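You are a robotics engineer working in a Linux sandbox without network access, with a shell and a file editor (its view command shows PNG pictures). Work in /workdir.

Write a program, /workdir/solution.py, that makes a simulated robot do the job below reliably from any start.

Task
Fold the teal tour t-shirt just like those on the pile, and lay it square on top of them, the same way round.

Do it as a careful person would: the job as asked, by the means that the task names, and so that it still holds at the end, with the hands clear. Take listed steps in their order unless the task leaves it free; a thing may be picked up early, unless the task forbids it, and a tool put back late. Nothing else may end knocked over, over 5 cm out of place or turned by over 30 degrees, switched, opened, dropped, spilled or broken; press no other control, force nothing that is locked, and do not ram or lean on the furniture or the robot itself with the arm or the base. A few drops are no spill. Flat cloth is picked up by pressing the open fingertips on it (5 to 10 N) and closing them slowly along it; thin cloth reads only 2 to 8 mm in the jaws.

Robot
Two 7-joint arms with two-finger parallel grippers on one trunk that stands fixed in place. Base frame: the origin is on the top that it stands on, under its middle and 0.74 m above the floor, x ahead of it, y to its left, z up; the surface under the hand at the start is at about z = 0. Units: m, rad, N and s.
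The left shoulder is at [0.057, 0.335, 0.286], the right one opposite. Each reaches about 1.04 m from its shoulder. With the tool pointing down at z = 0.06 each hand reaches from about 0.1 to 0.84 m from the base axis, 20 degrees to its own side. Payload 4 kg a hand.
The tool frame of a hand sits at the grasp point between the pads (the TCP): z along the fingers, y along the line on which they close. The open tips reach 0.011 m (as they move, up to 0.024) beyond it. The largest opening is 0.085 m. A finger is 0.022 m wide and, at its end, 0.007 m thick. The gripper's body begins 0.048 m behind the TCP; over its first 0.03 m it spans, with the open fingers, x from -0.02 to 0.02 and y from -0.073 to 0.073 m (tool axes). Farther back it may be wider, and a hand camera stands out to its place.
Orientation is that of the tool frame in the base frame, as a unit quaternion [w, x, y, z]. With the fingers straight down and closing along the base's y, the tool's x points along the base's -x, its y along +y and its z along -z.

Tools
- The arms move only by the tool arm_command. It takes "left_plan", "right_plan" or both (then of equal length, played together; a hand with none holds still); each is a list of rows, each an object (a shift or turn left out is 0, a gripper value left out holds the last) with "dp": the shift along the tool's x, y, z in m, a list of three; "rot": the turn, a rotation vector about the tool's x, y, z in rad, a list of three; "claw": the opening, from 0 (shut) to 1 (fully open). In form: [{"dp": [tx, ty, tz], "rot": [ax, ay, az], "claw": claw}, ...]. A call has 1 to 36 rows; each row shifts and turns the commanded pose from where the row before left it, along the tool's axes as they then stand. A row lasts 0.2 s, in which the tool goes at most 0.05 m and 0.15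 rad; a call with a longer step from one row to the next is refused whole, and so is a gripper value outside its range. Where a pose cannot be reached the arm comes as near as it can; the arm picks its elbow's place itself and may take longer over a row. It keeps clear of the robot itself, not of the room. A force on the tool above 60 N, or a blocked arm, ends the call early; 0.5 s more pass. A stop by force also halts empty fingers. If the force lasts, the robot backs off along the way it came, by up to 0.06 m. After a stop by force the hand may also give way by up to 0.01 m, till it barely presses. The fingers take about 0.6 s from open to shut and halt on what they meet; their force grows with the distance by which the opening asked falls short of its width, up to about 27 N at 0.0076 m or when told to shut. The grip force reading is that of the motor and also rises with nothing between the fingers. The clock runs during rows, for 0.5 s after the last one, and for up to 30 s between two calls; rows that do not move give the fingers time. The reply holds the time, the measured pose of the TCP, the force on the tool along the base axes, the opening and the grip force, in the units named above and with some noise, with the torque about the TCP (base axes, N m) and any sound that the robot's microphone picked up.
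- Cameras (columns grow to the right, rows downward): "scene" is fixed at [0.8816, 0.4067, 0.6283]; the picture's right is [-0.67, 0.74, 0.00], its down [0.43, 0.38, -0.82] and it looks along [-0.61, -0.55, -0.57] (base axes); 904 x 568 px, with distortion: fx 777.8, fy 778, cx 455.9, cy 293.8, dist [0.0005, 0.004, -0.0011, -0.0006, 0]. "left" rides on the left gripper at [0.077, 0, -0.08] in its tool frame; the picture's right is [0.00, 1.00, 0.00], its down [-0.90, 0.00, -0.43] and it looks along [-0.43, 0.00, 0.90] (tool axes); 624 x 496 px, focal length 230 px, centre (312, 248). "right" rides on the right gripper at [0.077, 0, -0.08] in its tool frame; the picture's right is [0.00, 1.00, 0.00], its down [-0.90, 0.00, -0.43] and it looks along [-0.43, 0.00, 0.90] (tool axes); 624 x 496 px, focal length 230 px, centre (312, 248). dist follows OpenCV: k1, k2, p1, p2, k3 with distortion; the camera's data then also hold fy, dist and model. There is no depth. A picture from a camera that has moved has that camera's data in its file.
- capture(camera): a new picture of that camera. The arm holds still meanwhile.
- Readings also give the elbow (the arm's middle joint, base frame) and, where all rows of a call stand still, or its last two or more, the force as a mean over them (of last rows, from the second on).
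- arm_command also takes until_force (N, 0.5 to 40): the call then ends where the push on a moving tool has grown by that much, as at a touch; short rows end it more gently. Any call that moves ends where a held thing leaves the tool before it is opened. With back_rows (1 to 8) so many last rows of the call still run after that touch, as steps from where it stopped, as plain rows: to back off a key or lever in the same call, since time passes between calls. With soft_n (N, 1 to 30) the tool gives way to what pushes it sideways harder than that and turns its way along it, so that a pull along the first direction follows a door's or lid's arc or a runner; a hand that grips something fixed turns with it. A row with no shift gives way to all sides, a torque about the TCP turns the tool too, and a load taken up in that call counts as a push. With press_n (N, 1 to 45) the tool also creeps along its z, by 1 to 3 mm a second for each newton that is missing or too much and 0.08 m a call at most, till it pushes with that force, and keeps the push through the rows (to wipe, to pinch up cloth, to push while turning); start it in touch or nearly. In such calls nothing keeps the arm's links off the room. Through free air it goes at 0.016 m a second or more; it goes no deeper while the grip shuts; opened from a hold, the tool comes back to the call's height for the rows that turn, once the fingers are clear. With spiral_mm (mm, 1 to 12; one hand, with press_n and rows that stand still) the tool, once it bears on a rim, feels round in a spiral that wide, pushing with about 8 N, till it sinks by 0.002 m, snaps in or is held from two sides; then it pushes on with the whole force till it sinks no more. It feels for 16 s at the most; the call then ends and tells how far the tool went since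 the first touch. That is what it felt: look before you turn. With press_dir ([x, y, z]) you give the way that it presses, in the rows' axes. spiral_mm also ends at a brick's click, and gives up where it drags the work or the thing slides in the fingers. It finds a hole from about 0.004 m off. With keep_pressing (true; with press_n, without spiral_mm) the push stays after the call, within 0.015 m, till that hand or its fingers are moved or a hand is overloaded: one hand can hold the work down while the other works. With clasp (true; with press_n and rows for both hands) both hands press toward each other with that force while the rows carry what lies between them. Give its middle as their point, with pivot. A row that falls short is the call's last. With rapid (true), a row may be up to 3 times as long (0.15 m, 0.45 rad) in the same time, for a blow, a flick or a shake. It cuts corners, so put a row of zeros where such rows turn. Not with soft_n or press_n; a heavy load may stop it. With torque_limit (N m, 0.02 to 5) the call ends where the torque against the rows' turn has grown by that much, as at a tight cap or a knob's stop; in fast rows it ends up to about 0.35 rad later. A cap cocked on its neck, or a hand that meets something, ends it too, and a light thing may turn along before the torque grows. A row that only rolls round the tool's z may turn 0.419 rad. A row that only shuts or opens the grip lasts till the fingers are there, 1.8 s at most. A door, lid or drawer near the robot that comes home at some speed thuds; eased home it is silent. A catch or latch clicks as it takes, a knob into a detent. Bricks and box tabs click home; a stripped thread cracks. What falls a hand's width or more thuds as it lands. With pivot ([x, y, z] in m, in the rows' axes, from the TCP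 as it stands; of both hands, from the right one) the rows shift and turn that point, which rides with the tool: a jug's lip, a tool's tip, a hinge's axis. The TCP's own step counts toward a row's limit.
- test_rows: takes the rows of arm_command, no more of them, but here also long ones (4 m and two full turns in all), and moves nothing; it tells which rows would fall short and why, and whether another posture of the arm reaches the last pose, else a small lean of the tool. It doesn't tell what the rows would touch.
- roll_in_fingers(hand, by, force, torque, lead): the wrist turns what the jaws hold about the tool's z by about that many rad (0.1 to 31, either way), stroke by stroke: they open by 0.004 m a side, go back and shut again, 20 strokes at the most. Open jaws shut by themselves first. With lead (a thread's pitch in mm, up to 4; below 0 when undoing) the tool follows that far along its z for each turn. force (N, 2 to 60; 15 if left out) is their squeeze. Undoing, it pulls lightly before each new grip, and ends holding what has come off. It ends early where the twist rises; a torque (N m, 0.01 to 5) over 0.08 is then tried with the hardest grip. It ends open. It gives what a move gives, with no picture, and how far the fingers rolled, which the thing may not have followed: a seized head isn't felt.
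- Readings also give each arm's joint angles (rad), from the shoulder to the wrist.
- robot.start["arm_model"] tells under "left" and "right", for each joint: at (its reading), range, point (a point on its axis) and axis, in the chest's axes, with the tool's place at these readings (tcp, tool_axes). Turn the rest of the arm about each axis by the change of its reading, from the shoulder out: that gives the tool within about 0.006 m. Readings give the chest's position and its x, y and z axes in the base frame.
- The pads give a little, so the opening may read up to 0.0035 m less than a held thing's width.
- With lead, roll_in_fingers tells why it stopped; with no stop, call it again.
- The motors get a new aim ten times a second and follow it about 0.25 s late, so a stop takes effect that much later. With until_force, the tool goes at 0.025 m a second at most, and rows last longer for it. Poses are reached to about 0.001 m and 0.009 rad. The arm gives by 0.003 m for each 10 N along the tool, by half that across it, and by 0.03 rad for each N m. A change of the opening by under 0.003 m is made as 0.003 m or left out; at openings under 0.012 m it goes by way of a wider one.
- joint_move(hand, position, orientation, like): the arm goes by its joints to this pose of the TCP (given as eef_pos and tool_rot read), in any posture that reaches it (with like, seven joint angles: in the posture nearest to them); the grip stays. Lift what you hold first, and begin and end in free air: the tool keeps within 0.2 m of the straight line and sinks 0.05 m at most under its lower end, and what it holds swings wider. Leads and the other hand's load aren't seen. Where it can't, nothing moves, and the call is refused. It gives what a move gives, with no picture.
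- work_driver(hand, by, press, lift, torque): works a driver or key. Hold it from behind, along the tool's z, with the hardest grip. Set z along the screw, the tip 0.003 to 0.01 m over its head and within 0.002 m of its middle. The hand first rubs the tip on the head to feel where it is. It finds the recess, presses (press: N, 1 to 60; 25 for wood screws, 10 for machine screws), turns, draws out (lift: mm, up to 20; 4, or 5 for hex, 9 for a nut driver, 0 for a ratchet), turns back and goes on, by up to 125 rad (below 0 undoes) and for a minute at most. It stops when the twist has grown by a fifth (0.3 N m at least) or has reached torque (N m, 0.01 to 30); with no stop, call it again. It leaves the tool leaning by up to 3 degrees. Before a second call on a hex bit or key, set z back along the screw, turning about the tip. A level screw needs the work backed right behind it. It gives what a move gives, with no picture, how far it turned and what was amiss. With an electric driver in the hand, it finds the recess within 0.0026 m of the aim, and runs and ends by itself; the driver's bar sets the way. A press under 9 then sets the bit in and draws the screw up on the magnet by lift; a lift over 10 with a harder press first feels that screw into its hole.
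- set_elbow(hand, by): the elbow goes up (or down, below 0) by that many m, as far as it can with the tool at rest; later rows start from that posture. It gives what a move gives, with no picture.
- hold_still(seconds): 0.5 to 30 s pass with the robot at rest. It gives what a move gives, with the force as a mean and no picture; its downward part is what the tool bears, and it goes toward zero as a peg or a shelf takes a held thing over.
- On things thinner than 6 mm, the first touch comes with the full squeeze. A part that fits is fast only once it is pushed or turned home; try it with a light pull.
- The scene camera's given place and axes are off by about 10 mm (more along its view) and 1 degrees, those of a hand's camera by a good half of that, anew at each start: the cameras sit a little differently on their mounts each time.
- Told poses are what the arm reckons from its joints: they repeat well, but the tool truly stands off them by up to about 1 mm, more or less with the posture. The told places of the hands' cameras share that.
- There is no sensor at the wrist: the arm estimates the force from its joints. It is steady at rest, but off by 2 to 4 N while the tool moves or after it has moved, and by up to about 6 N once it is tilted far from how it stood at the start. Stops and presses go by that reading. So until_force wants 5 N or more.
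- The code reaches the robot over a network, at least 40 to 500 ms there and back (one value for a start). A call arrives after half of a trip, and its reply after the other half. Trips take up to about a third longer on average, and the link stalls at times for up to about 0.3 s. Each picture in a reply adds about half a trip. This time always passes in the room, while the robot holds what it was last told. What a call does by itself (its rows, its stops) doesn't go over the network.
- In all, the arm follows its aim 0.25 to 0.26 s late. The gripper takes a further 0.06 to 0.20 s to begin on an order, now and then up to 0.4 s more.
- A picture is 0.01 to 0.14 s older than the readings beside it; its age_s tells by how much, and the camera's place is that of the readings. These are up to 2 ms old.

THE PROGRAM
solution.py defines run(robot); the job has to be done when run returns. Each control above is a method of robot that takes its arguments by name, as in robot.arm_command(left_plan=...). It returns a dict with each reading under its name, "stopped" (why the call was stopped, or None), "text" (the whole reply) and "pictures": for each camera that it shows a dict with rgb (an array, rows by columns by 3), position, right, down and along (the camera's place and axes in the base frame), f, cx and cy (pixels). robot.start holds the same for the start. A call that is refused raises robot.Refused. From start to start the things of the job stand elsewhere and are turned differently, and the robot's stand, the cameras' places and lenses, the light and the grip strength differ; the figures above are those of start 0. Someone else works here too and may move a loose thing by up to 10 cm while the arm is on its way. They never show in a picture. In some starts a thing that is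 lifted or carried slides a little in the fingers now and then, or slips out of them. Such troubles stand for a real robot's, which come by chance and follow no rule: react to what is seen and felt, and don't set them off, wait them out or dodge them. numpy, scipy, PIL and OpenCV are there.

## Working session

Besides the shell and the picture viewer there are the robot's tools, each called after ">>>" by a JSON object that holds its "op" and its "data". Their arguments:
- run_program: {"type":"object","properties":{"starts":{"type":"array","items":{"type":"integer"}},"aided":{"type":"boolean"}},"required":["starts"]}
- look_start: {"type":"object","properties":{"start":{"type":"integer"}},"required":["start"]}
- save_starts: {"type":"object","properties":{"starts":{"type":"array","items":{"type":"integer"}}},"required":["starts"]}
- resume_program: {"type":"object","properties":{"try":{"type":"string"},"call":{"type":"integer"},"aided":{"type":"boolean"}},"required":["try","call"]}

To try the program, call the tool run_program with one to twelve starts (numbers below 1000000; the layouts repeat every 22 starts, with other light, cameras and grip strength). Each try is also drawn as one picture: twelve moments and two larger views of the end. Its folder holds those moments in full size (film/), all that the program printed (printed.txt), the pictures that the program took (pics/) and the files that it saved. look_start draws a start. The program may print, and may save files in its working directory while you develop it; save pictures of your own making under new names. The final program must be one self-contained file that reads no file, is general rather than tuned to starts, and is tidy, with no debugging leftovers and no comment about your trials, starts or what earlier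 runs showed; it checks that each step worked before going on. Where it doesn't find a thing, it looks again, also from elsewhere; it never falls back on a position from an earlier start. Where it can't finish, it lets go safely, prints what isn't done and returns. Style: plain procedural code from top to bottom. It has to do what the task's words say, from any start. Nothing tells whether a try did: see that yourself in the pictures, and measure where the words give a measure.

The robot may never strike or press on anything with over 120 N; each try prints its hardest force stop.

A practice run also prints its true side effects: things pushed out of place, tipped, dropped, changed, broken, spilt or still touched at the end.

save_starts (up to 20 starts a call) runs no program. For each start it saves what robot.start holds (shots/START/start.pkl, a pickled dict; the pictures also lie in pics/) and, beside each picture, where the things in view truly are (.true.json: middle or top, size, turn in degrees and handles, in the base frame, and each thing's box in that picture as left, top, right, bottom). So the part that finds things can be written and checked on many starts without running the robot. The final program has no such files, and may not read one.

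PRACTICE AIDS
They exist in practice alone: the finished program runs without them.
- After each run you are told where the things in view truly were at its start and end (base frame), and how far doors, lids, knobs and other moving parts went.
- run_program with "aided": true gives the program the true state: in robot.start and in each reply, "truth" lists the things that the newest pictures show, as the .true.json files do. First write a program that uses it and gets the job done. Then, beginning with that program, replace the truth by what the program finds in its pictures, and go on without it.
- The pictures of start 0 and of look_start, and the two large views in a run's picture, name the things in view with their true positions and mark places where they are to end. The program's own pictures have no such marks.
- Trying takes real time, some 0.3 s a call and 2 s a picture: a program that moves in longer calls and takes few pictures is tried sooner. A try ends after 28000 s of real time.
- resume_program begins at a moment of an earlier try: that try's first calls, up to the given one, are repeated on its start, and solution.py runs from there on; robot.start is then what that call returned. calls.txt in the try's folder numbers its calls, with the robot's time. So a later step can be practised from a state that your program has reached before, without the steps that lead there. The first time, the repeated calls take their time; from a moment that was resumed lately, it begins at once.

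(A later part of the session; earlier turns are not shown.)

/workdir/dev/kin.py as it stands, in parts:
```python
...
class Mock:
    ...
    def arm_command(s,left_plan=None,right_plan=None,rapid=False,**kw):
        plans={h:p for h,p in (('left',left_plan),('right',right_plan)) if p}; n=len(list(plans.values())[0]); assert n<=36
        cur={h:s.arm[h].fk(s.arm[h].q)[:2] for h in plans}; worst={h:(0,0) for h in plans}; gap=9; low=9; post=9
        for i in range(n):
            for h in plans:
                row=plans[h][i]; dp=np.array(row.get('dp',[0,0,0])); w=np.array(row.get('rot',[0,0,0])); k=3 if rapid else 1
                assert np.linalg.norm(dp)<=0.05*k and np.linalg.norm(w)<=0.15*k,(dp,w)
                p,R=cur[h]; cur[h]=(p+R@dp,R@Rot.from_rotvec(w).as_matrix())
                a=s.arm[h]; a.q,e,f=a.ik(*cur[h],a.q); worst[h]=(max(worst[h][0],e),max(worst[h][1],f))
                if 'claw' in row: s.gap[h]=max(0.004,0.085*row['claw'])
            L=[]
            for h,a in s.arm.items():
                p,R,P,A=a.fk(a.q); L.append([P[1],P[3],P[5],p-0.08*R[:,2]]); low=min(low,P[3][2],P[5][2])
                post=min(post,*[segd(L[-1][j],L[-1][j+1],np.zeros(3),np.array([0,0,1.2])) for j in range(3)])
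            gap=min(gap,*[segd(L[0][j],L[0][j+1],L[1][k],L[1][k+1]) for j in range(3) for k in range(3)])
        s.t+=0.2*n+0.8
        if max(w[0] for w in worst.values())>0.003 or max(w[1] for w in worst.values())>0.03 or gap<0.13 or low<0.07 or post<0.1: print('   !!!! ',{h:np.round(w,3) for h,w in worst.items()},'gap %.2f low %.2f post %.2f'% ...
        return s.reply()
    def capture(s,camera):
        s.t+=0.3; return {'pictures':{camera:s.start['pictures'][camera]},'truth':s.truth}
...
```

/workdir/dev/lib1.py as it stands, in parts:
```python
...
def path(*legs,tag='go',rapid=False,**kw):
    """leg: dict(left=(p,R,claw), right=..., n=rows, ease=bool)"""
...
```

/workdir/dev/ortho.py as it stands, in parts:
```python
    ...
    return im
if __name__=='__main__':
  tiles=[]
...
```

```bash
cd /workdir; cat > dev/sheet.py <<'E'
import sys,glob,cv2,numpy as np,os
def sheet(files,out,cols=4,w=400,gamma=0.75):
    t=[]
    for f in files:
        im=cv2.imread(f); h=int(w*0.795); k=min(w/im.shape[1],h/im.shape[0]); im=cv2.resize(im,None,fx=k,fy=k,interpolation=cv2.INTER_AREA)
        c=np.zeros((h,w,3),np.uint8); c[:im.shape[0],:im.shape[1]]=(255*(im[:h,:w]/255.)**gamma)
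        cv2.putText(c,f.split('/')[1][-8:]+' '+os.path.basename(f)[:-4],(3,14),0,0.5,(0,255,255),1); t.append(c)
    t+=[t[0]*0]*(-len(t)%cols)
    cv2.imwrite(out,np.vstack([np.hstack(t[i:i+cols]) for i in range(0,len(t),cols)]))
if __name__=='__main__':
    fs=[f for a in sys.argv[4:] for f in sorted(glob.glob(a)) if '/000_' not in f]
    sheet(fs,sys.argv[1],int(sys.argv[2]),int(sys.argv[3]))
E
python dev/sheet.py pics/s.png 4 480 'runs/005_start21/pics/*.png'; python dev/sheet.py pics/s2.png 4 480 'runs/005_start19/pics/*.png' 'runs/005_start14/pics/*left.png'; grep -v "^     [lr] \|err" runs/005_start21/printed.txt | cut -c1-170 | head -40; grep -A2 "^pinch\|^airtake" runs/005_start{21,3,19}/printed.txt | cut -c1-100
```

```text
ABS 1798308247.421671
start wall 0 t 0.0 None
     T [[0.484, -0.358, 0.002], [0.621, -0.377, 0.001], [0.539, -0.476, 0.003], [0.549, -0.32, 0.001]] [0.762, -0.399, 0.009] 0.13 0.141
turn 8 rows wall 6 t 4.7 None
     T [[0.484, -0.358, 0.002], [0.621, -0.377, 0.001], [0.539, -0.476, 0.003], [0.549, -0.32, 0.001]] [0.762, -0.399, 0.009] 0.13 0.141
go 3 rows wall 8 t 6.0 None
     T [[0.484, -0.358, 0.002], [0.621, -0.377, 0.001], [0.539, -0.476, 0.003], [0.549, -0.32, 0.001]] [0.762, -0.399, 0.009] 0.13 0.141
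snap right wall 12 t None None
     T [[0.484, -0.358, 0.002], [0.621, -0.377, 0.001], [0.539, -0.476, 0.003], [0.549, -0.32, 0.001]] [0.762, -0.399, 0.009] 0.13 0.141
go 4 rows wall 38 t 7.8 None
     T [[0.483, -0.357, 0.002], [0.621, -0.377, 0.001], [0.539, -0.476, 0.003], [0.55, -0.319, 0.001]] [0.762, -0.399, 0.009] 0.13 0.138
pinch wall 308 t 16.9 None
     T [[0.482, -0.355, 0.007], [0.621, -0.378, 0.002], [0.539, -0.477, 0.003], [0.543, -0.333, 0.001]] [0.762, -0.399, 0.01] 0.12 0.139
time: 16.9
left_eef_pos: [0.3493, 0.3994, 0.4991]
left_tool_rot: [0.0, 0.976, -0.002, 0.218]
left_contact_force: [-0.2, -1.6, 1.0]
left_mean force: [-
hang 21 rows wall 424 t 22.7 None
     T [[0.499, -0.155, 0.976], [0.488, -0.214, 0.632], [0.467, -0.097, 0.354], [0.492, -0.196, 0.965]] [0.529, -0.153, 0.639] 0.06 1.035
snap left wall 431 t None None
     T [[0.499, -0.155, 0.976], [0.493, -0.213, 0.632], [0.461, -0.096, 0.354], [0.492, -0.196, 0.964]] [0.529, -0.149, 0.639] 0.06 1.035
snap scene wall 438 t None None
     T [[0.499, -0.155, 0.976], [0.493, -0.207, 0.63], [0.456, -0.085, 0.356], [0.492, -0.195, 0.964]] [0.528, -0.142, 0.639] 0.06 1.035
go 3 rows wall 486 t 25.6 None
     T [[0.499, -0.155, 0.976], [0.487, -0.208, 0.631], [0.463, -0.083, 0.355], [0.492, -0.195, 0.964]] [0.527, -0.146, 0.639] 0.06 1.035
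snap left wall 491 t None None
     T [[0.498, -0.155, 0.977], [0.486, -0.207, 0.632], [0.463, -0.081, 0.356], [0.491, -0.195, 0.965]] [0.527, -0.147, 0.64] 0.06 1.036
go 4 rows wall 535 t 28.5 None
     T [[0.499, -0.155, 0.977], [0.489, -0.21, 0.632], [0.463, -0.086, 0.356], [0.492, -0.196, 0.965]] [0.529, -0.148, 0.64] 0.06 1.036
snap left wall 541 t None None
     T [[0.499, -0.155, 0.976], [0.488, -0.209, 0.632], [0.461, -0.085, 0.356], [0.492, -0.196, 0.965]] [0.528, -0.147, 0.64] 0.06 1.036
airtake 4 rows wall 600 t 32.0 None
     T [[0.499, -0.155, 0.976], [0.515, -0.224, 0.632], [0.502, -0.209, 0.353], [0.498, -0.2, 0.967]] [0.543, -0.158, 0.64] 0.05 1.036
spread 9 rows wall 646 t 34.7 None
     T [[0.564, -0.33, 0.823], [0.523, -0.376, 0.477], [0.575, -0.262, 0.191], [0.547, -0.366, 0.809]] [0.6, -0.343, 0.481] 0.06 0.882
snap scene wall 652 t None None
     T [[0.564, -0.33, 0.823], [0.524, -0.376, 0.476], [0.56, -0.261, 0.192], [0.547, -0.366, 0.809]] [0.6, -0.339, 0.481] 0.06 0.882
snap left wall 656 t None None
     T [[0.564, -0.33, 0.824], [0.538, -0.37, 0.473], [0.524, -0.264, 0.194], [0.549, -0.366, 0.809]] [0.605, -0.321, 0.482] 0.05 0.882
runs/005_start21/printed.txt:pinch wall 308 t 16.9 None
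runs/005_start21/printed.txt-     l [0.3493, 0.3994, 0.4991] [-0.2, -1.6, 1.0] 0.0851 [0.735, -0.452
runs/005_start21/printed.txt-     r [0.5047, -0.3622, 0.0277] [0.6, -1.2, 5.6] 0.0072 [-0.19, 0.728,
--
runs/005_start21/printed.txt:airtake 4 rows wall 600 t 32.0 None
runs/005_start21/printed.txt-     l [0.4879, -0.2111, 0.6486] [-1.3, 1.1, 4.2] 0.0 [1.119, 0.36, 0.4
runs/005_start21/printed.txt-     r [0.4815, -0.1629, 0.9989] [-0.5, -2.7, -0.7] 0.0072 [-0.126, 0.0
--
runs/005_start3/printed.txt:pinch wall 323 t 17.4 None
runs/005_start3/printed.txt-     l [0.3556, 0.1455, 0.0288] [1.1, -0.2, 5.5] 0.0065 [0.119, 0.707, -
runs/005_start3/printed.txt-     r [0.3504, -0.399, 0.4991] [0.1, -1.0, -0.7] 0.0853 [-0.08, -0.321,
--
runs/005_start3/printed.txt:airtake 4 rows wall 662 t 34.3 None
runs/005_start3/printed.txt-     l [0.4866, 0.1606, 0.9962] [1.0, 0.5, -1.8] 0.0065 [-0.487, 0.028, 
runs/005_start3/printed.txt-     r [0.5333, 0.2143, 0.3511] [0.2, -2.0, 0.2] 0.0 [0.808, 0.452, -0.0
--
runs/005_start19/printed.txt:pinch wall 163 t 12.4 None
runs/005_start19/printed.txt-     l [0.5947, 0.0882, 0.0312] [1.6, 0.1, 7.3] 0.0095 [0.244, 0.972, -
runs/005_start19/printed.txt-     r [0.3498, -0.3997, 0.4998] [1.8, 1.3, 1.2] 0.0851 [-0.344, -0.311
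--
runs/005_start19/printed.txt:airtake 4 rows wall 541 t 28.6 None
runs/005_start19/printed.txt-     l [0.4808, 0.1592, 0.9948] [0.5, 2.5, -2.8] 0.0085 [0.115, -0.017,
runs/005_start19/printed.txt-     r [0.4464, 0.1412, 0.4371] [0.0, 2.2, -0.8] 0.0032 [0.147, 0.208, 
```

View /workdir/pics/s.png

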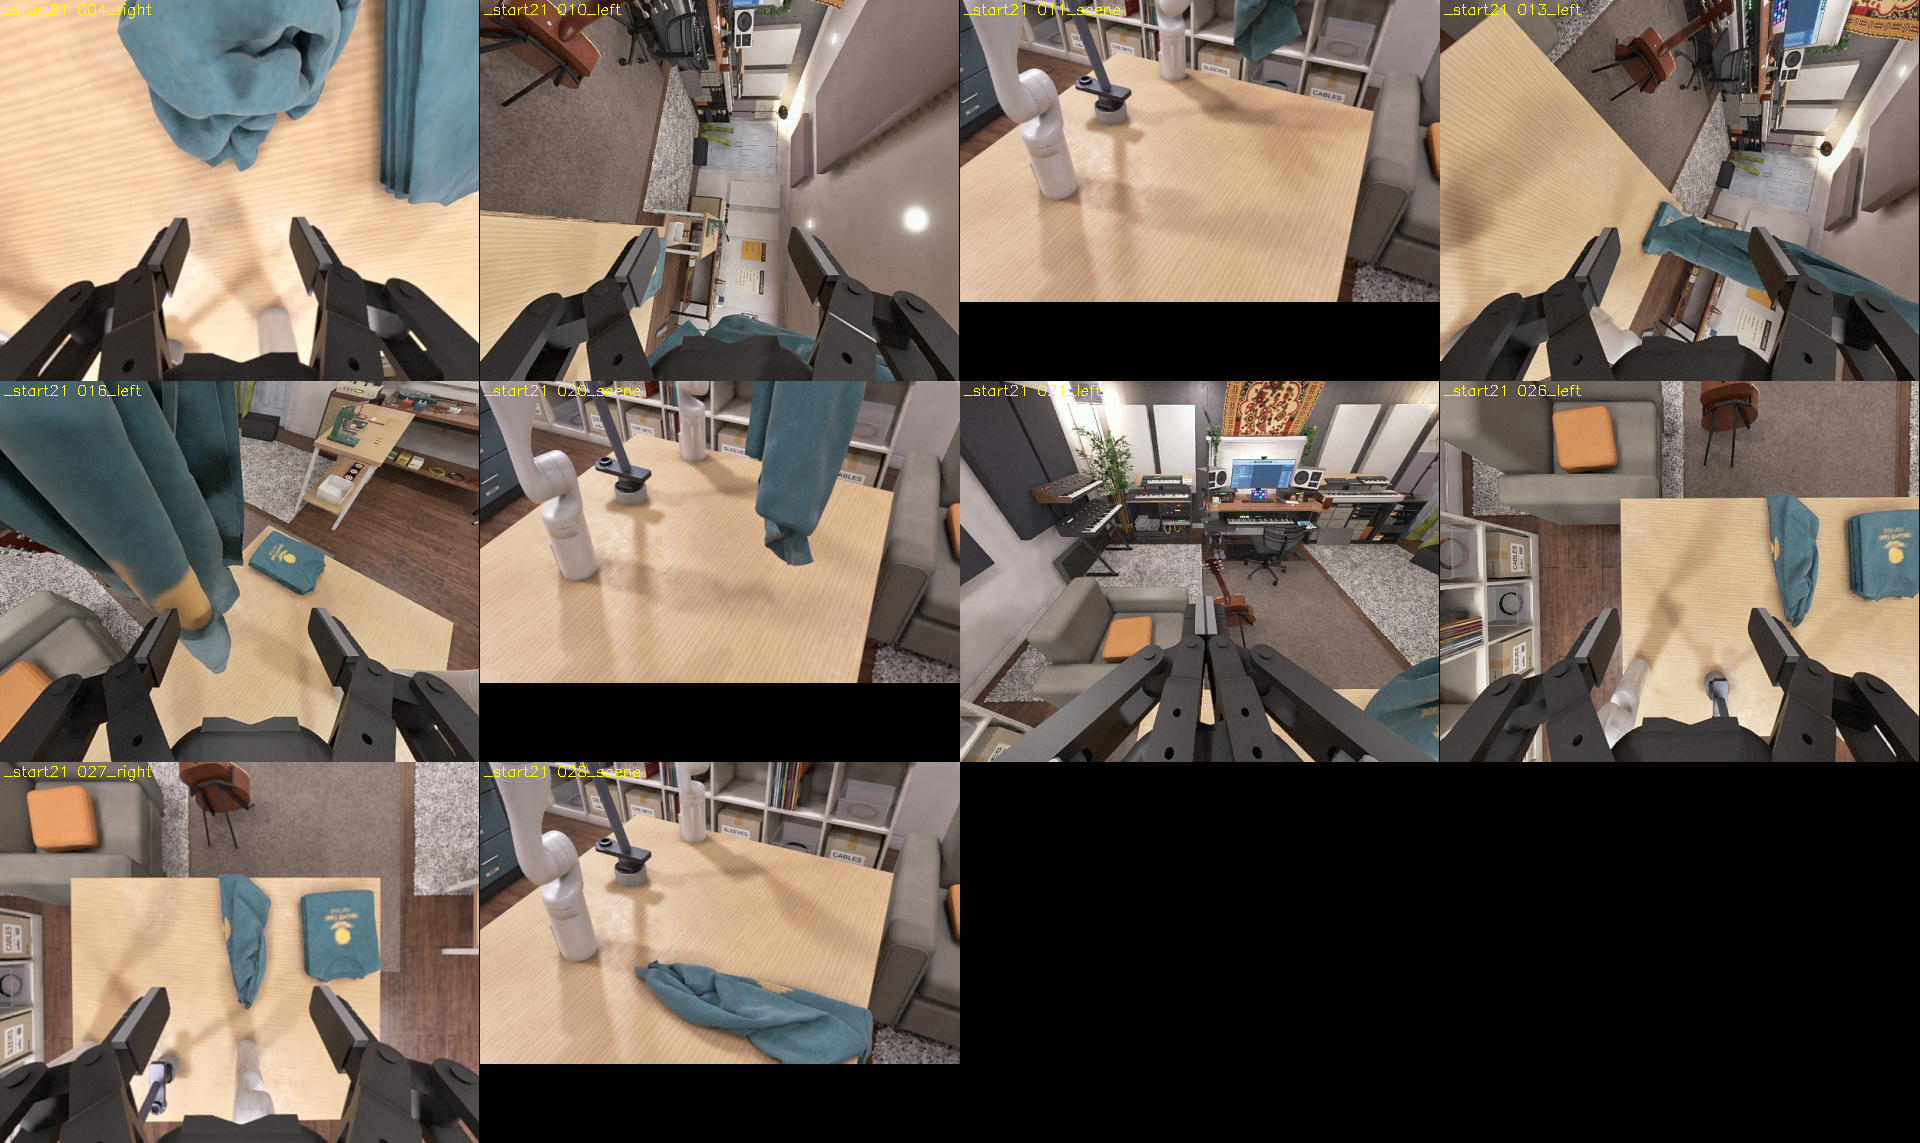

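View /workdir/pics/s2.png

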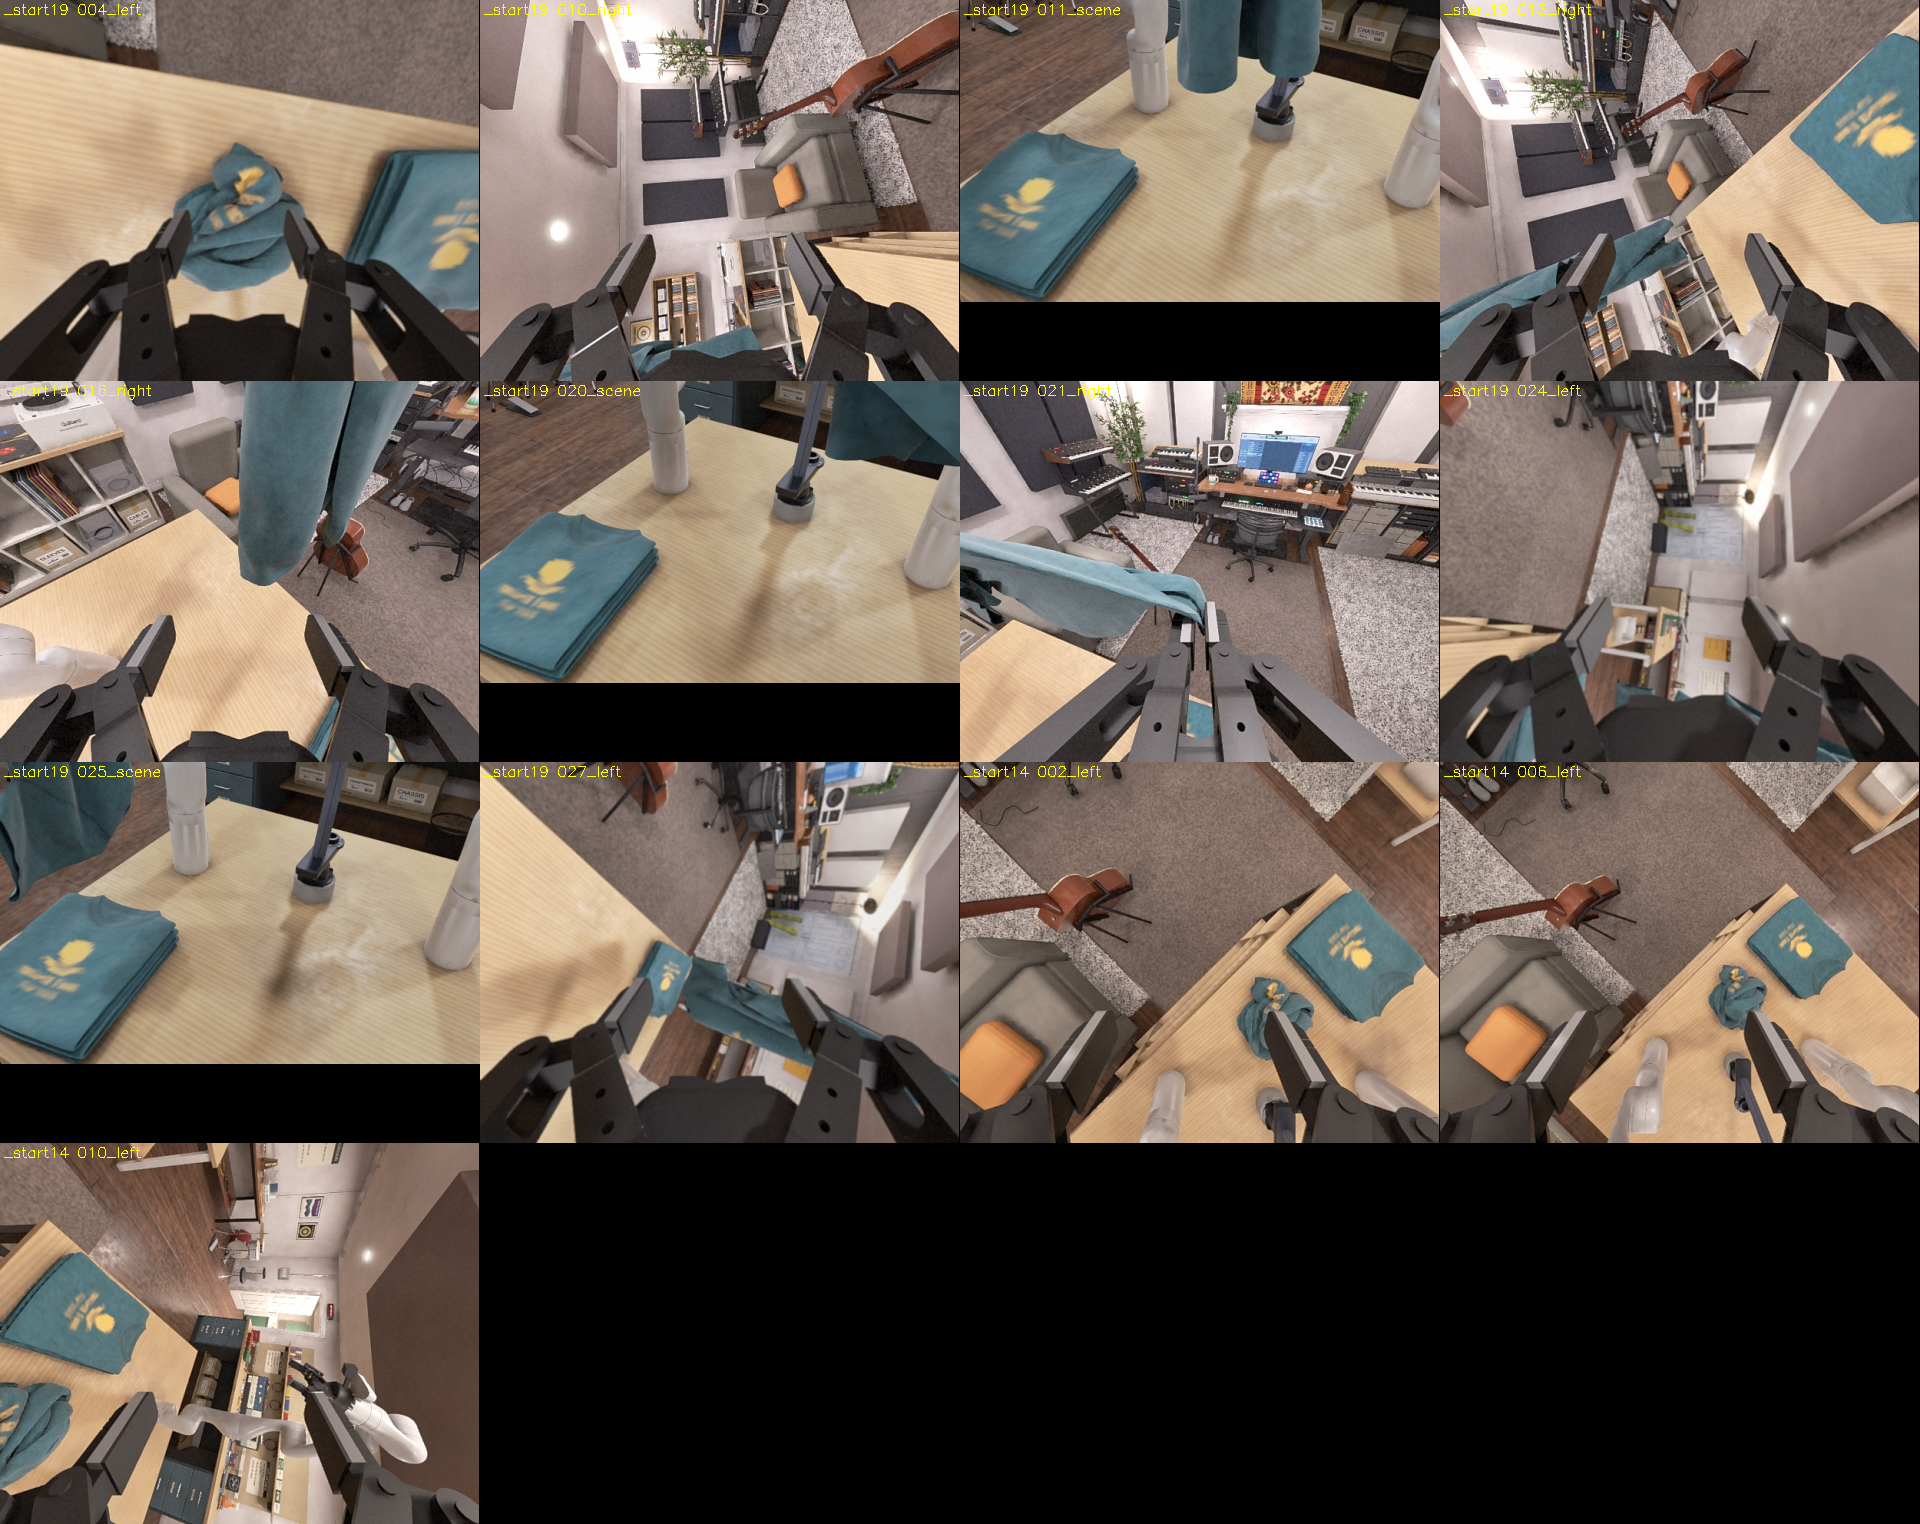

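>>> {"op": "save_starts", "data": {"starts": [43,65,87,109,131,153,175,197,219,241,263]}}

```text
shots/43: start.pkl, pics/000_scene.true.json, pics/000_right.true.json, pics/000_left.true.json
shots/65: start.pkl, pics/000_scene.true.json, pics/000_right.true.json, pics/000_left.true.json
shots/87: start.pkl, pics/000_scene.true.json, pics/000_right.true.json, pics/000_left.true.json
shots/109: start.pkl, pics/000_scene.true.json, pics/000_right.true.json, pics/000_left.true.json
shots/131: start.pkl, pics/000_scene.true.json, pics/000_right.true.json, pics/000_left.true.json
shots/153: start.pkl, pics/000_scene.true.json, pics/000_right.true.json, pics/000_left.true.json
shots/175: start.pkl, pics/000_scene.true.json, pics/000_right.true.json, pics/000_left.true.json
shots/197: start.pkl, pics/000_scene.true.json, pics/000_right.true.json, pics/000_left.true.json
shots/219: start.pkl, pics/000_scene.true.json, pics/000_right.true.json, pics/000_left.true.json
shots/241: start.pkl, pics/000_scene.true.json, pics/000_right.true.json, pics/000_left.true.json
shots/263: start.pkl, pics/000_scene.true.json, pics/000_right.true.json, pics/000_left.true.json
```

```bash
cd /workdir; python -c "
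import pickle,json
for i in range(21,264,22):
    s=pickle.load(open(f'shots/{i}/start.pkl','rb'))
    t=json.load(open(f'shots/{i}/pics/000_right.true.json'))['things']
    print(i,s['left_eef_pos'],s['right_eef_pos'],s['pictures']['scene']['position'],s['pictures']['left']['f'],t[0]['centre'],t[0].get('neck'),t[1]['centre'])
"
```

```text
21 [0.4569, -0.0541, 0.3828] [0.4673, -0.5757, 0.2853] [ 0.6924 -0.8242  0.7332] 230.2 [0.622, -0.396, 0.041] [0.762, -0.399, 0.009] [0.536, -0.707, 0.049]
43 [0.5378, -0.0784, 0.3029] [0.3905, -0.5862, 0.3105] [ 0.0092 -0.6789  0.622 ] 230.2 [0.622, -0.396, 0.041] [0.762, -0.399, 0.009] [0.536, -0.707, 0.049]
65 [0.5435, -0.0046, 0.2906] [0.3704, -0.5057, 0.3465] [ 0.9463 -0.0027  0.7551] 230.2 [0.622, -0.396, 0.041] [0.762, -0.399, 0.009] [0.536, -0.707, 0.049]
87 [0.5354, -0.0923, 0.2857] [0.4065, -0.4387, 0.3278] [ 0.9639 -0.061   0.6821] 230.2 [0.622, -0.396, 0.041] [0.762, -0.399, 0.009] [0.536, -0.708, 0.049]
109 [0.5356, -0.0928, 0.2783] [0.349, -0.5201, 0.3526] [ 1.2625 -0.1956  0.9516] 230.2 [0.622, -0.396, 0.041] [0.762, -0.399, 0.009] [0.536, -0.708, 0.049]
131 [0.5414, -0.0465, 0.309] [0.3686, -0.5073, 0.3475] [ 0.9462 -0.3761  0.7829] 230.2 [0.622, -0.396, 0.041] [0.762, -0.399, 0.009] [0.536, -0.707, 0.049]
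153 [0.4554, -0.065, 0.3822] [0.3841, -0.4796, 0.3667] [ 1.1002 -0.4363  0.5822] 230.2 [0.622, -0.396, 0.041] [0.762, -0.399, 0.009] [0.536, -0.708, 0.049]
175 [0.5402, -0.0627, 0.2911] [0.4282, -0.6183, 0.2994] [0.9063 0.1234 0.6262] 230.2 [0.622, -0.396, 0.041] [0.762, -0.399, 0.009] [0.536, -0.708, 0.049]
197 [0.4588, -0.0309, 0.3821] [0.4063, -0.6329, 0.2724] [1.0212 0.0503 0.6671] 230.2 [0.622, -0.396, 0.041] [0.762, -0.399, 0.009] [0.536, -0.708, 0.049]
219 [0.4554, -0.0638, 0.3821] [0.4236, -0.6198, 0.3096] [ 1.2683 -0.9427  0.7641] 230.2 [0.622, -0.396, 0.041] [0.762, -0.399, 0.009] [0.536, -0.708, 0.049]
241 [0.4557, -0.0603, 0.3823] [0.4142, -0.5224, 0.3692] [ 1.1127 -0.0867  0.565 ] 230.2 [0.622, -0.396, 0.041] [0.762, -0.399, 0.009] [0.536, -0.708, 0.049]
263 [0.4561, -0.0551, 0.3691] [0.3982, -0.4341, 0.3331] [0.8299 0.2664 0.5608] 230.2 [0.622, -0.396, 0.041] [0.762, -0.399, 0.009] [0.536, -0.708, 0.049]
```

```bash
cd /workdir; cat > dev/lib2.py <<'E'
import time, pickle
import numpy as np, cv2
from scipy.spatial.transform import Rotation as Rot
HANDS=("left","right")
SH={'left':np.array([0.06,0.33,0.286]),'right':np.array([0.06,-0.33,0.286])}
SIDE={'left':1,'right':-1}
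OTHER={'left':'right','right':'left'}
S={}
def log(*a):
    with open('log.txt','a') as f: print(*a,file=f)
def rv(v): return Rot.from_rotvec(v).as_matrix()
def unit(v): v=np.array(v,float); return v/max(np.linalg.norm(v),1e-9)
def azim(h,p): return np.arctan2(p[1]-SH[h][1],p[0]-SH[h][0])
def aim(h,p,yaw,pitch=None):
    a=azim(h,p); r=np.hypot(p[0]-SH[h][0],p[1]-SH[h][1])
    if pitch is None:
        t=np.linspace(-0.6,1.7,116); wr=r-0.31*np.sin(t); wz=p[2]+0.31*np.cos(t)-0.286; d=np.hypot(wr,wz)
        e=np.arccos(np.clip((0.3143**2+d*d-0.4208**2)/(2*0.3143*d),-1,1))
        q6=np.arctan2(wz,wr)-e+np.pi/2-t
        c=0.02*abs(t)+np.maximum(d-0.69,0)+np.maximum(0.29-d,0)+np.maximum(0.14-wr,0)*0.5+0.2*np.maximum(q6-1.9,0)
        pitch=t[c.argmin()]
    return rv(pitch*np.array([np.sin(a),-np.cos(a),0]))@rv([0,0,yaw])@np.diag([1.0,-1.0,-1.0])
def pose(h):
    r=S['r']; q=r[h+'_tool_rot']
    return np.array(r[h+'_eef_pos'],float), Rot.from_quat([q[1],q[2],q[3],q[0]]).as_matrix()
def begin(robot):
    S.update(robot=robot,r=robot.start,n=0,t0=time.time(),T=None,yaw={'left':0,'right':0}); note(robot.start,'start')
def note(r,tag=''):
    if 'left_eef_pos' in r: S['r']=r
    t=[x for x in r.get('truth',[]) if 'teal' in x['name']]
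    if t: S['T']=t[0]
    for x in r.get('truth',[]):
        if 'folded' in x['name'] and x['centre'][2]>0.04: S['pile']=x
    if 'left_eef_pos' in r:
        S['n']+=1
        log(tag,'wall %.0f'%(time.time()-S['t0']),'t',r.get('time'),r.get('stopped') or '',*['| %s %s F%s g%.4f'%(h[0],np.round(r[h+'_eef_pos'],3).tolist(),np.round(r[h+'_contact_force']).astype(int).tolist(),r[h+'_finger_gap']) for h in HANDS])
        log('     Q',*[np.round(r[h+'_joint angles'],2).tolist() for h in HANDS])
        if t: log('     T',t[0]['own_corners'],t[0]['neck'],t[0]['lies_open'],t[0]['top_z'])
    return r
def path(*legs,tag='go',rapid=False,**kw):
    """leg: dict(left=(p,yaw,claw,pitch), right=..., n=rows, ease=bool)"""
    hs=[h for h in HANDS if any(h in l for l in legs)]
    cur={h:pose(h) for h in hs}; plans={h:[] for h in hs}; f=3 if rapid else 1
    for l in legs:
        g={}
        for h in hs:
            v=tuple(l.get(h,()))+(None,)*4
            p=cur[h][0] if v[0] is None else np.array(v[0],float)
            if v[1] is not None and np.ndim(v[1])==0: S['yaw'][h]=v[1]
            R=v[1] if np.ndim(v[1])==2 else cur[h][1] if v[0] is None and v[1] is None else aim(h,p,S['yaw'][h],v[3])
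            g[h]=(p,R,v[2])
        w={h:Rot.from_matrix(cur[h][1].T@g[h][1]).as_rotvec() for h in hs}
        e=1.3 if l.get('ease') else 1
        k=max([l.get('n',1)]+[int(np.ceil(e*max(np.linalg.norm(g[h][0]-cur[h][0])/l.get('v',0.049*f),np.linalg.norm(w[h])/(0.147*f)))) for h in hs])
        for h in hs:
            p,R=cur[h]
            for i in range(1,k+1):
                u=i/k
                if l.get('ease'): u=0.5*u+0.25*(1-np.cos(np.pi*u))
                q,Q=cur[h][0]+(g[h][0]-cur[h][0])*u,cur[h][1]@rv(w[h]*u)
                row={'dp':[float(v) for v in R.T@(q-p)],'rot':[float(v) for v in Rot.from_matrix(R.T@Q).as_rotvec()]}
                if g[h][2] is not None: row['claw']=float(g[h][2])
                plans[h].append(row); p,R=q,Q
            cur[h]=(p,R)
    for i in range(0,len(plans[hs[0]]),36):
        r=note(S['robot'].arm_command(**{h+'_plan':plans[h][i:i+36] for h in hs},**({'rapid':True} if rapid else {}),**kw),tag+'/%d'%len(plans[hs[0]][i:i+36]))
    err=max(np.linalg.norm(pose(h)[0]-cur[h][0]) for h in hs)
    if err>0.006 and 'until_force' not in kw and 'press_n' not in kw: log('     ERR %.3f'%err,r['text'][:200] if r['stopped'] else '')
    return r
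def snap(c):
    r=S['robot'].capture(camera=c); note(r); return r['pictures'][c]
def project(p,P):
    d=P-np.asarray(p['position']); z=np.maximum(d@np.asarray(p['along']),1e-3)
    return np.stack([p['cx']+p['f']*(d@np.asarray(p['right']))/z,p['cy']+p['f']*(d@np.asarray(p['down']))/z],-1)
RES=0.0025
GX,GY=np.meshgrid(np.arange(1.05,-0.05,-RES),np.arange(0.6,-1.0,-RES),indexing='ij')
def ortho(p,z=0.005):
    uv=np.clip(project(p,np.stack([GX,GY,GX*0+z],-1)),-9,2000).astype(np.float32)
    return cv2.remap(p['rgb'],uv[...,0],uv[...,1],cv2.INTER_LINEAR)
def teal(im):
    f=cv2.GaussianBlur(im,(0,0),1).astype(float); return (f[...,1]+f[...,2])/2>f[...,0]*1.15+4
def look(name):
    path({h:([0.42,-0.08+SIDE[h]*0.2,0.55],0,1,0.2) for h in HANDS},rapid=True,tag='look')
    ims=[ortho(snap(h)) for h in HANDS]
    m=teal(ims[0])|teal(ims[1]); m&=(GY>-0.545)&(GX<0.8)&(GY<0.4)&(GX>0.1)
    m=cv2.morphologyEx(m.astype(np.uint8),cv2.MORPH_OPEN,np.ones((3,3)))
    n,lab,st,_=cv2.connectedComponentsWithStats(m); m=lab==1+st[1:,4].argmax()
    S['pts']=np.stack([GX[m],GY[m]],-1)
    v=ims[1].copy()
    for nme,P in zip(['h0','h1','u0','u1','N'],S['T']['own_corners']+[S['T']['neck']]):
        q=(int((0.6-P[1])/RES),int((1.05-P[0])/RES)); cv2.circle(v,q,2,(255,0,0),-1); cv2.putText(v,nme,(q[0]+4,q[1]),0,0.45,(255,0,0),1)
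    S['k']=S.get('k',0)+1
    cv2.imwrite('top%02d_%s.png'%(S['k'],name),v[60:420,60:500,::-1])
def turn_in():
    path({h:(pose(h)[0]+[0,0,0.05],-SIDE[h]*np.sign(S['r'][h+'_joint angles'][6])*np.pi/2,None,0) for h in HANDS},{h:([0.42,-0.08+SIDE[h]*0.2,0.55],0,1,0.2) for h in HANDS},rapid=True,tag='turn')
def ext(g): return 0.024-(0.057-np.sqrt(0.057**2-(g/2-0.0063)**2))
def corner(i): return np.array(S['T']['own_corners'][i] if i<4 else S['T']['neck'])
def near_yaw(h,p,a):
    a0=azim(h,p); return a0+(a-a0+np.pi/2)%np.pi-np.pi/2
def pinch(spots,w=0.045,z0=0.0,mode=None,park={}):
    """spots: hand -> (xy, direction of tool x mod pi)"""
    mode=S['mode'] if mode is None else mode; R={}; P={}
    for h,(p,a) in spots.items():
        p=np.array([p[0],p[1],0.02]); a=near_yaw(h,p,a); Q=aim(h,p,a)
        if Q[2,2]>-0.997: a0=azim(h,p); a=a0+np.clip(a-a0,-0.2,0.2); Q=aim(h,p,a)
        S['yaw'][h]=a; R[h]=Q; P[h]=np.array([p[0],p[1],z0+abs(Q[2,1])*w/2+abs(Q[2,0])*0.008])
    at=lambda h,g,dz: P[h]-R[h][:,2]*ext(g)+[0,0,dz]
    path({**{h:(at(h,w,0.13),R[h],w/0.085) for h in spots},**park},{h:(at(h,w,0.03),R[h]) for h in spots},{**{h:(at(h,w,0.012),R[h]) for h in spots},'n':1},rapid=True,tag='over')
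    if mode==0:
        path({h:(at(h,w,0.003),R[h]) for h in spots},{'n':2},*[{h:(at(h,w,0.003-0.0002*i),R[h],w*(1-i/4)/0.085) for h in spots} for i in (1,2,3,4)],{h:(at(h,w,0.002),R[h]) for h in spots},press_n=7,tag='pinch0')
    else:
        path({**{h:(at(h,w,0.0),R[h]) for h in spots},'n':2},*[{h:(at(h,w*(1-i/4),0.0003*i),R[h],w*(1-i/4)/0.085) for h in spots} for i in (1,2,3,4)],tag='pinch1')
def tip_spot(t,c=None,inset=0.022):
    t=np.array(t[:2]); pts=S['pts']; nb=pts[np.linalg.norm(pts-t,axis=1)<0.06]
    d=unit((nb.mean(0) if c is None and len(nb)>5 else np.array(S['T']['centre'][:2]))-t)
    return t+inset*d,np.arctan2(d[1],d[0])
def extreme(d): return S['pts'][(S['pts']@unit(d)).argmax()]
def let_go(hs):
    path({h:(pose(h)[0]+[0,0,0.001],pose(h)[1],0.55) for h in hs},{**{h:(pose(h)[0]+[0,0,0.003],pose(h)[1]) for h in hs},'n':2},{**{h:(pose(h)[0]+[0,0,0.1],pose(h)[1]) for h in hs},'n':2},rapid=True,tag='open')
def lay1(h,a,b,H=0.8,L=0.68):
    p=pose(h)[0]; a=np.array(a); b=np.array(b); d=unit(b-a)
    path({h:([p[0],p[1],0.35],),'v':0.1},{h:([*(a-0.03*d),H],),'v':0.08,'ease':True},{'n':3},{h:([*(a+0.03*d),L-0.04],),'v':0.06},{h:([*(a+b)/2,0.3],),'v':0.08},{h:([*b,0.045],),'v':0.08},rapid=True,tag='lay1')
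    let_go([h])
def lay2(w0,H=0.75,L=0.6,y=-0.07,x0=0.8,x1=0.22):
    p={h:pose(h)[0] for h in HANDS}; d=unit((p['left']-p['right'])[:2]); turn=np.pi/2-np.arctan2(d[1],d[0])
    c=(p['left']+p['right'])/2; w=np.linalg.norm(p['left']-p['right']); w1=(w+w0)/2 if w<w0 else w0
    path({**{h:([c[0]+SIDE[h]*d[0]*w1/2,c[1]+SIDE[h]*d[1]*w1/2,0.3],S['yaw'][h]+turn/2) for h in HANDS},'v':0.1},{**{h:([0.6,y+SIDE[h]*w0/2,H],S['yaw'][h]+turn) for h in HANDS},'v':0.1},rapid=True,tag='lift2')
    path({**{h:([0.6,y+SIDE[h]*(w0/2+0.1),H],pose(h)[1]) for h in HANDS},'v':0.02},until_force=6,tag='stretch')
    w=np.linalg.norm(pose('left')[0]-pose('right')[0])-0.012; log('     WIDTH %.3f'%w); snap('left'); snap('scene')
    at=lambda x,z,n: {**{h:([x,y+SIDE[h]*w/2,z],) for h in HANDS},'n':n}
    path(at(x0,L+0.02,3),at(x0,L-0.1,1),at((x0+x1)/2,0.22,5),at(x1,0.035,5),rapid=True,tag='lay2')
    let_go(HANDS)
def pair(a,b,w=0.045):
    """a,b: functions giving spots"""
    if a()[0][1]<b()[0][1]: a,b=b,a
    if np.linalg.norm(a()[0]-b()[0])>0.26: pinch({'left':a(),'right':b()},w); return
    pinch({'left':a()},w,park={'right':([0.42,-0.42,0.4],)}); p=pose('left')[0]; q=b()[0]
    path({'left':([p[0]-0.03,q[1]+0.26,0.08],)},tag='aside'); 
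    pinch({'right':b()},w)
E
cat > dev/e3.py <<'E'
KEYS=[0.6924,0.0092,0.9463,0.9639,1.2625,0.9462,1.1002,0.9063,1.0212,1.2683,1.1127,0.8299]
ALONGX=((0.70,-0.1),(0.18,-0.1)); ALONGY=((0.48,-0.42),(0.42,0.24))
PARK={'left':([0.4,0.55,0.45],)}
def first(i,line):
    if i==5: pinch({'right':(np.array(S['T']['centre'][:2]),0)},0.07,z0=0.085,mode=1,park=PARK)
    else: pinch({'right':tip_spot(corner(i),1,0.015)},0.05,park=PARK)
    lay1('right',*line,L=0.45 if i==5 else 0.62); look('first')
def single(spot,line,name):
    pinch({'right':spot},park=PARK); lay1('right',*line); look(name)
def both(i,j,w0,name,**kw):
    pair(lambda:tip_spot(corner(i)),lambda:tip_spot(corner(j))); lay2(w0,**kw); look(name)
def diagonal():
    a,b=extreme([0,1]),extreme([0,-1])
    pair(lambda:tip_spot(a),lambda:tip_spot(b)); lay2(np.linalg.norm(a-b)-0.05,L=0.42,H=0.6,x0=0.7,x1=0.28); look('diag')
def side():
    u=max((2,3),key=lambda i:corner(i)[0]); both({2:1,3:0}[u],u,0.46,'side',L=0.55,H=0.7)
def run(robot):
    begin(robot); v=int(np.argmin(abs(np.array(KEYS)-robot.start['pictures']['scene']['position'][0]))); S['mode']=v%2; log('variant',v)
    turn_in(); look('heap')
    try:
        if v<2: first(4,ALONGX); both(0,1,0.36,'hem'); both(0,1,0.38,'hem')
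        elif v<8:
            first([5,2,4][v//2-1],ALONGY); single(tip_spot(extreme([0,-1])),ALONGY,'far'); diagonal(); side()
        elif v<10: first(4,ALONGX); single(tip_spot(corner(v-8)),ALONGY,'h'); both(0,1,0.36,'hem'); both(0,1,0.38,'hem')
        elif v==10:
            first(4,ALONGX); a,b=extreme([1,1]),extreme([1,-1]); pair(lambda:tip_spot(a),lambda:tip_spot(b)); lay2(0.25); look('two'); both(0,1,0.36,'hem')
        else: first(4,ALONGX); both(2,3,0.5,'sleeves',L=0.5); both(0,1,0.38,'hem')
    except Exception as e:
        import traceback; log(traceback.format_exc()); print(repr(e))
    print('variant',v)
E
cat dev/lib2.py dev/e3.py > solution.py
cat > dev/mockrun.py <<'E'
import sys,os; sys.path[:0]=['/workdir','/workdir/dev']
os.makedirs('/tmp/m',exist_ok=True); os.chdir('/tmp/m')
import kin, solution as s, numpy as np
def look(name):
    s.path({h:([0.42,-0.08+s.SIDE[h]*0.2,0.55],0,1,0.2) for h in s.HANDS},rapid=True,tag='look'); print('  look',name,'t=%.0f'%m.t)
    T=s.S['T']
    if name=='heap': s.S['pts']=np.array([[0.6,-0.4]]); return
    if name in('first','far','h') and abs(last[0][1])>0.2 : oc=[[0.42,0.25,0],[0.5,-0.15,0],[0.48,-0.42,0],[0.5,-0.25,0]]
    elif name=='first': oc=[[0.7,-0.03,0],[0.68,-0.17,0],[0.45,-0.2,0],[0.45,0,0]]
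    elif name=='diag': oc=[[0.28,0.28,0],[0.5,0,0],[0.28,-0.42,0],[0.72,0.05,0]]
    else: oc=[[0.22,0.14,0],[0.22,-0.28,0],[0.7,-0.38,0],[0.7,0.25,0]]
    T['own_corners']=oc; s.S['pts']=np.array(oc)[:,:2]; T['centre']=list(np.mean(oc,0))
s.look=look; last=[[0,0]]; ol=s.lay1
def lay1(h,a,b,**k): last[0]=b; ol(h,a,b,**k)
s.lay1=lay1; on=s.note
def note(r,tag=''):
    if m.flag: print('     in',tag,[r[h+'_joint angles'] for h in s.HANDS]); m.flag=False
    return on(r,tag)
s.note=note
for i in sys.argv[1:]:
    m=kin.Mock(int(i)); m.flag=False; m.truth=[m.truth[0]]; m.start['truth']=m.truth; print('=====',i); s.run(m)
E
sed -i "s/or post<0.1: print(/or post<0.1: s.flag=True; print(/" dev/kin.py; python dev/mockrun.py 21 65 197 263
```

```text
===== 21
  look heap t=3
  look first t=18
  look hem t=40
  look hem t=57
variant 0
===== 65
  look heap t=3
  look first t=18
  look far t=33
  look diag t=49
  look side t=66
variant 2
===== 197
  look heap t=3
  look first t=18
  look h t=33
  look hem t=50
  look hem t=66
variant 8
===== 263
  look heap t=3
  look first t=18
  look sleeves t=39
  look hem t=55
variant 11
```

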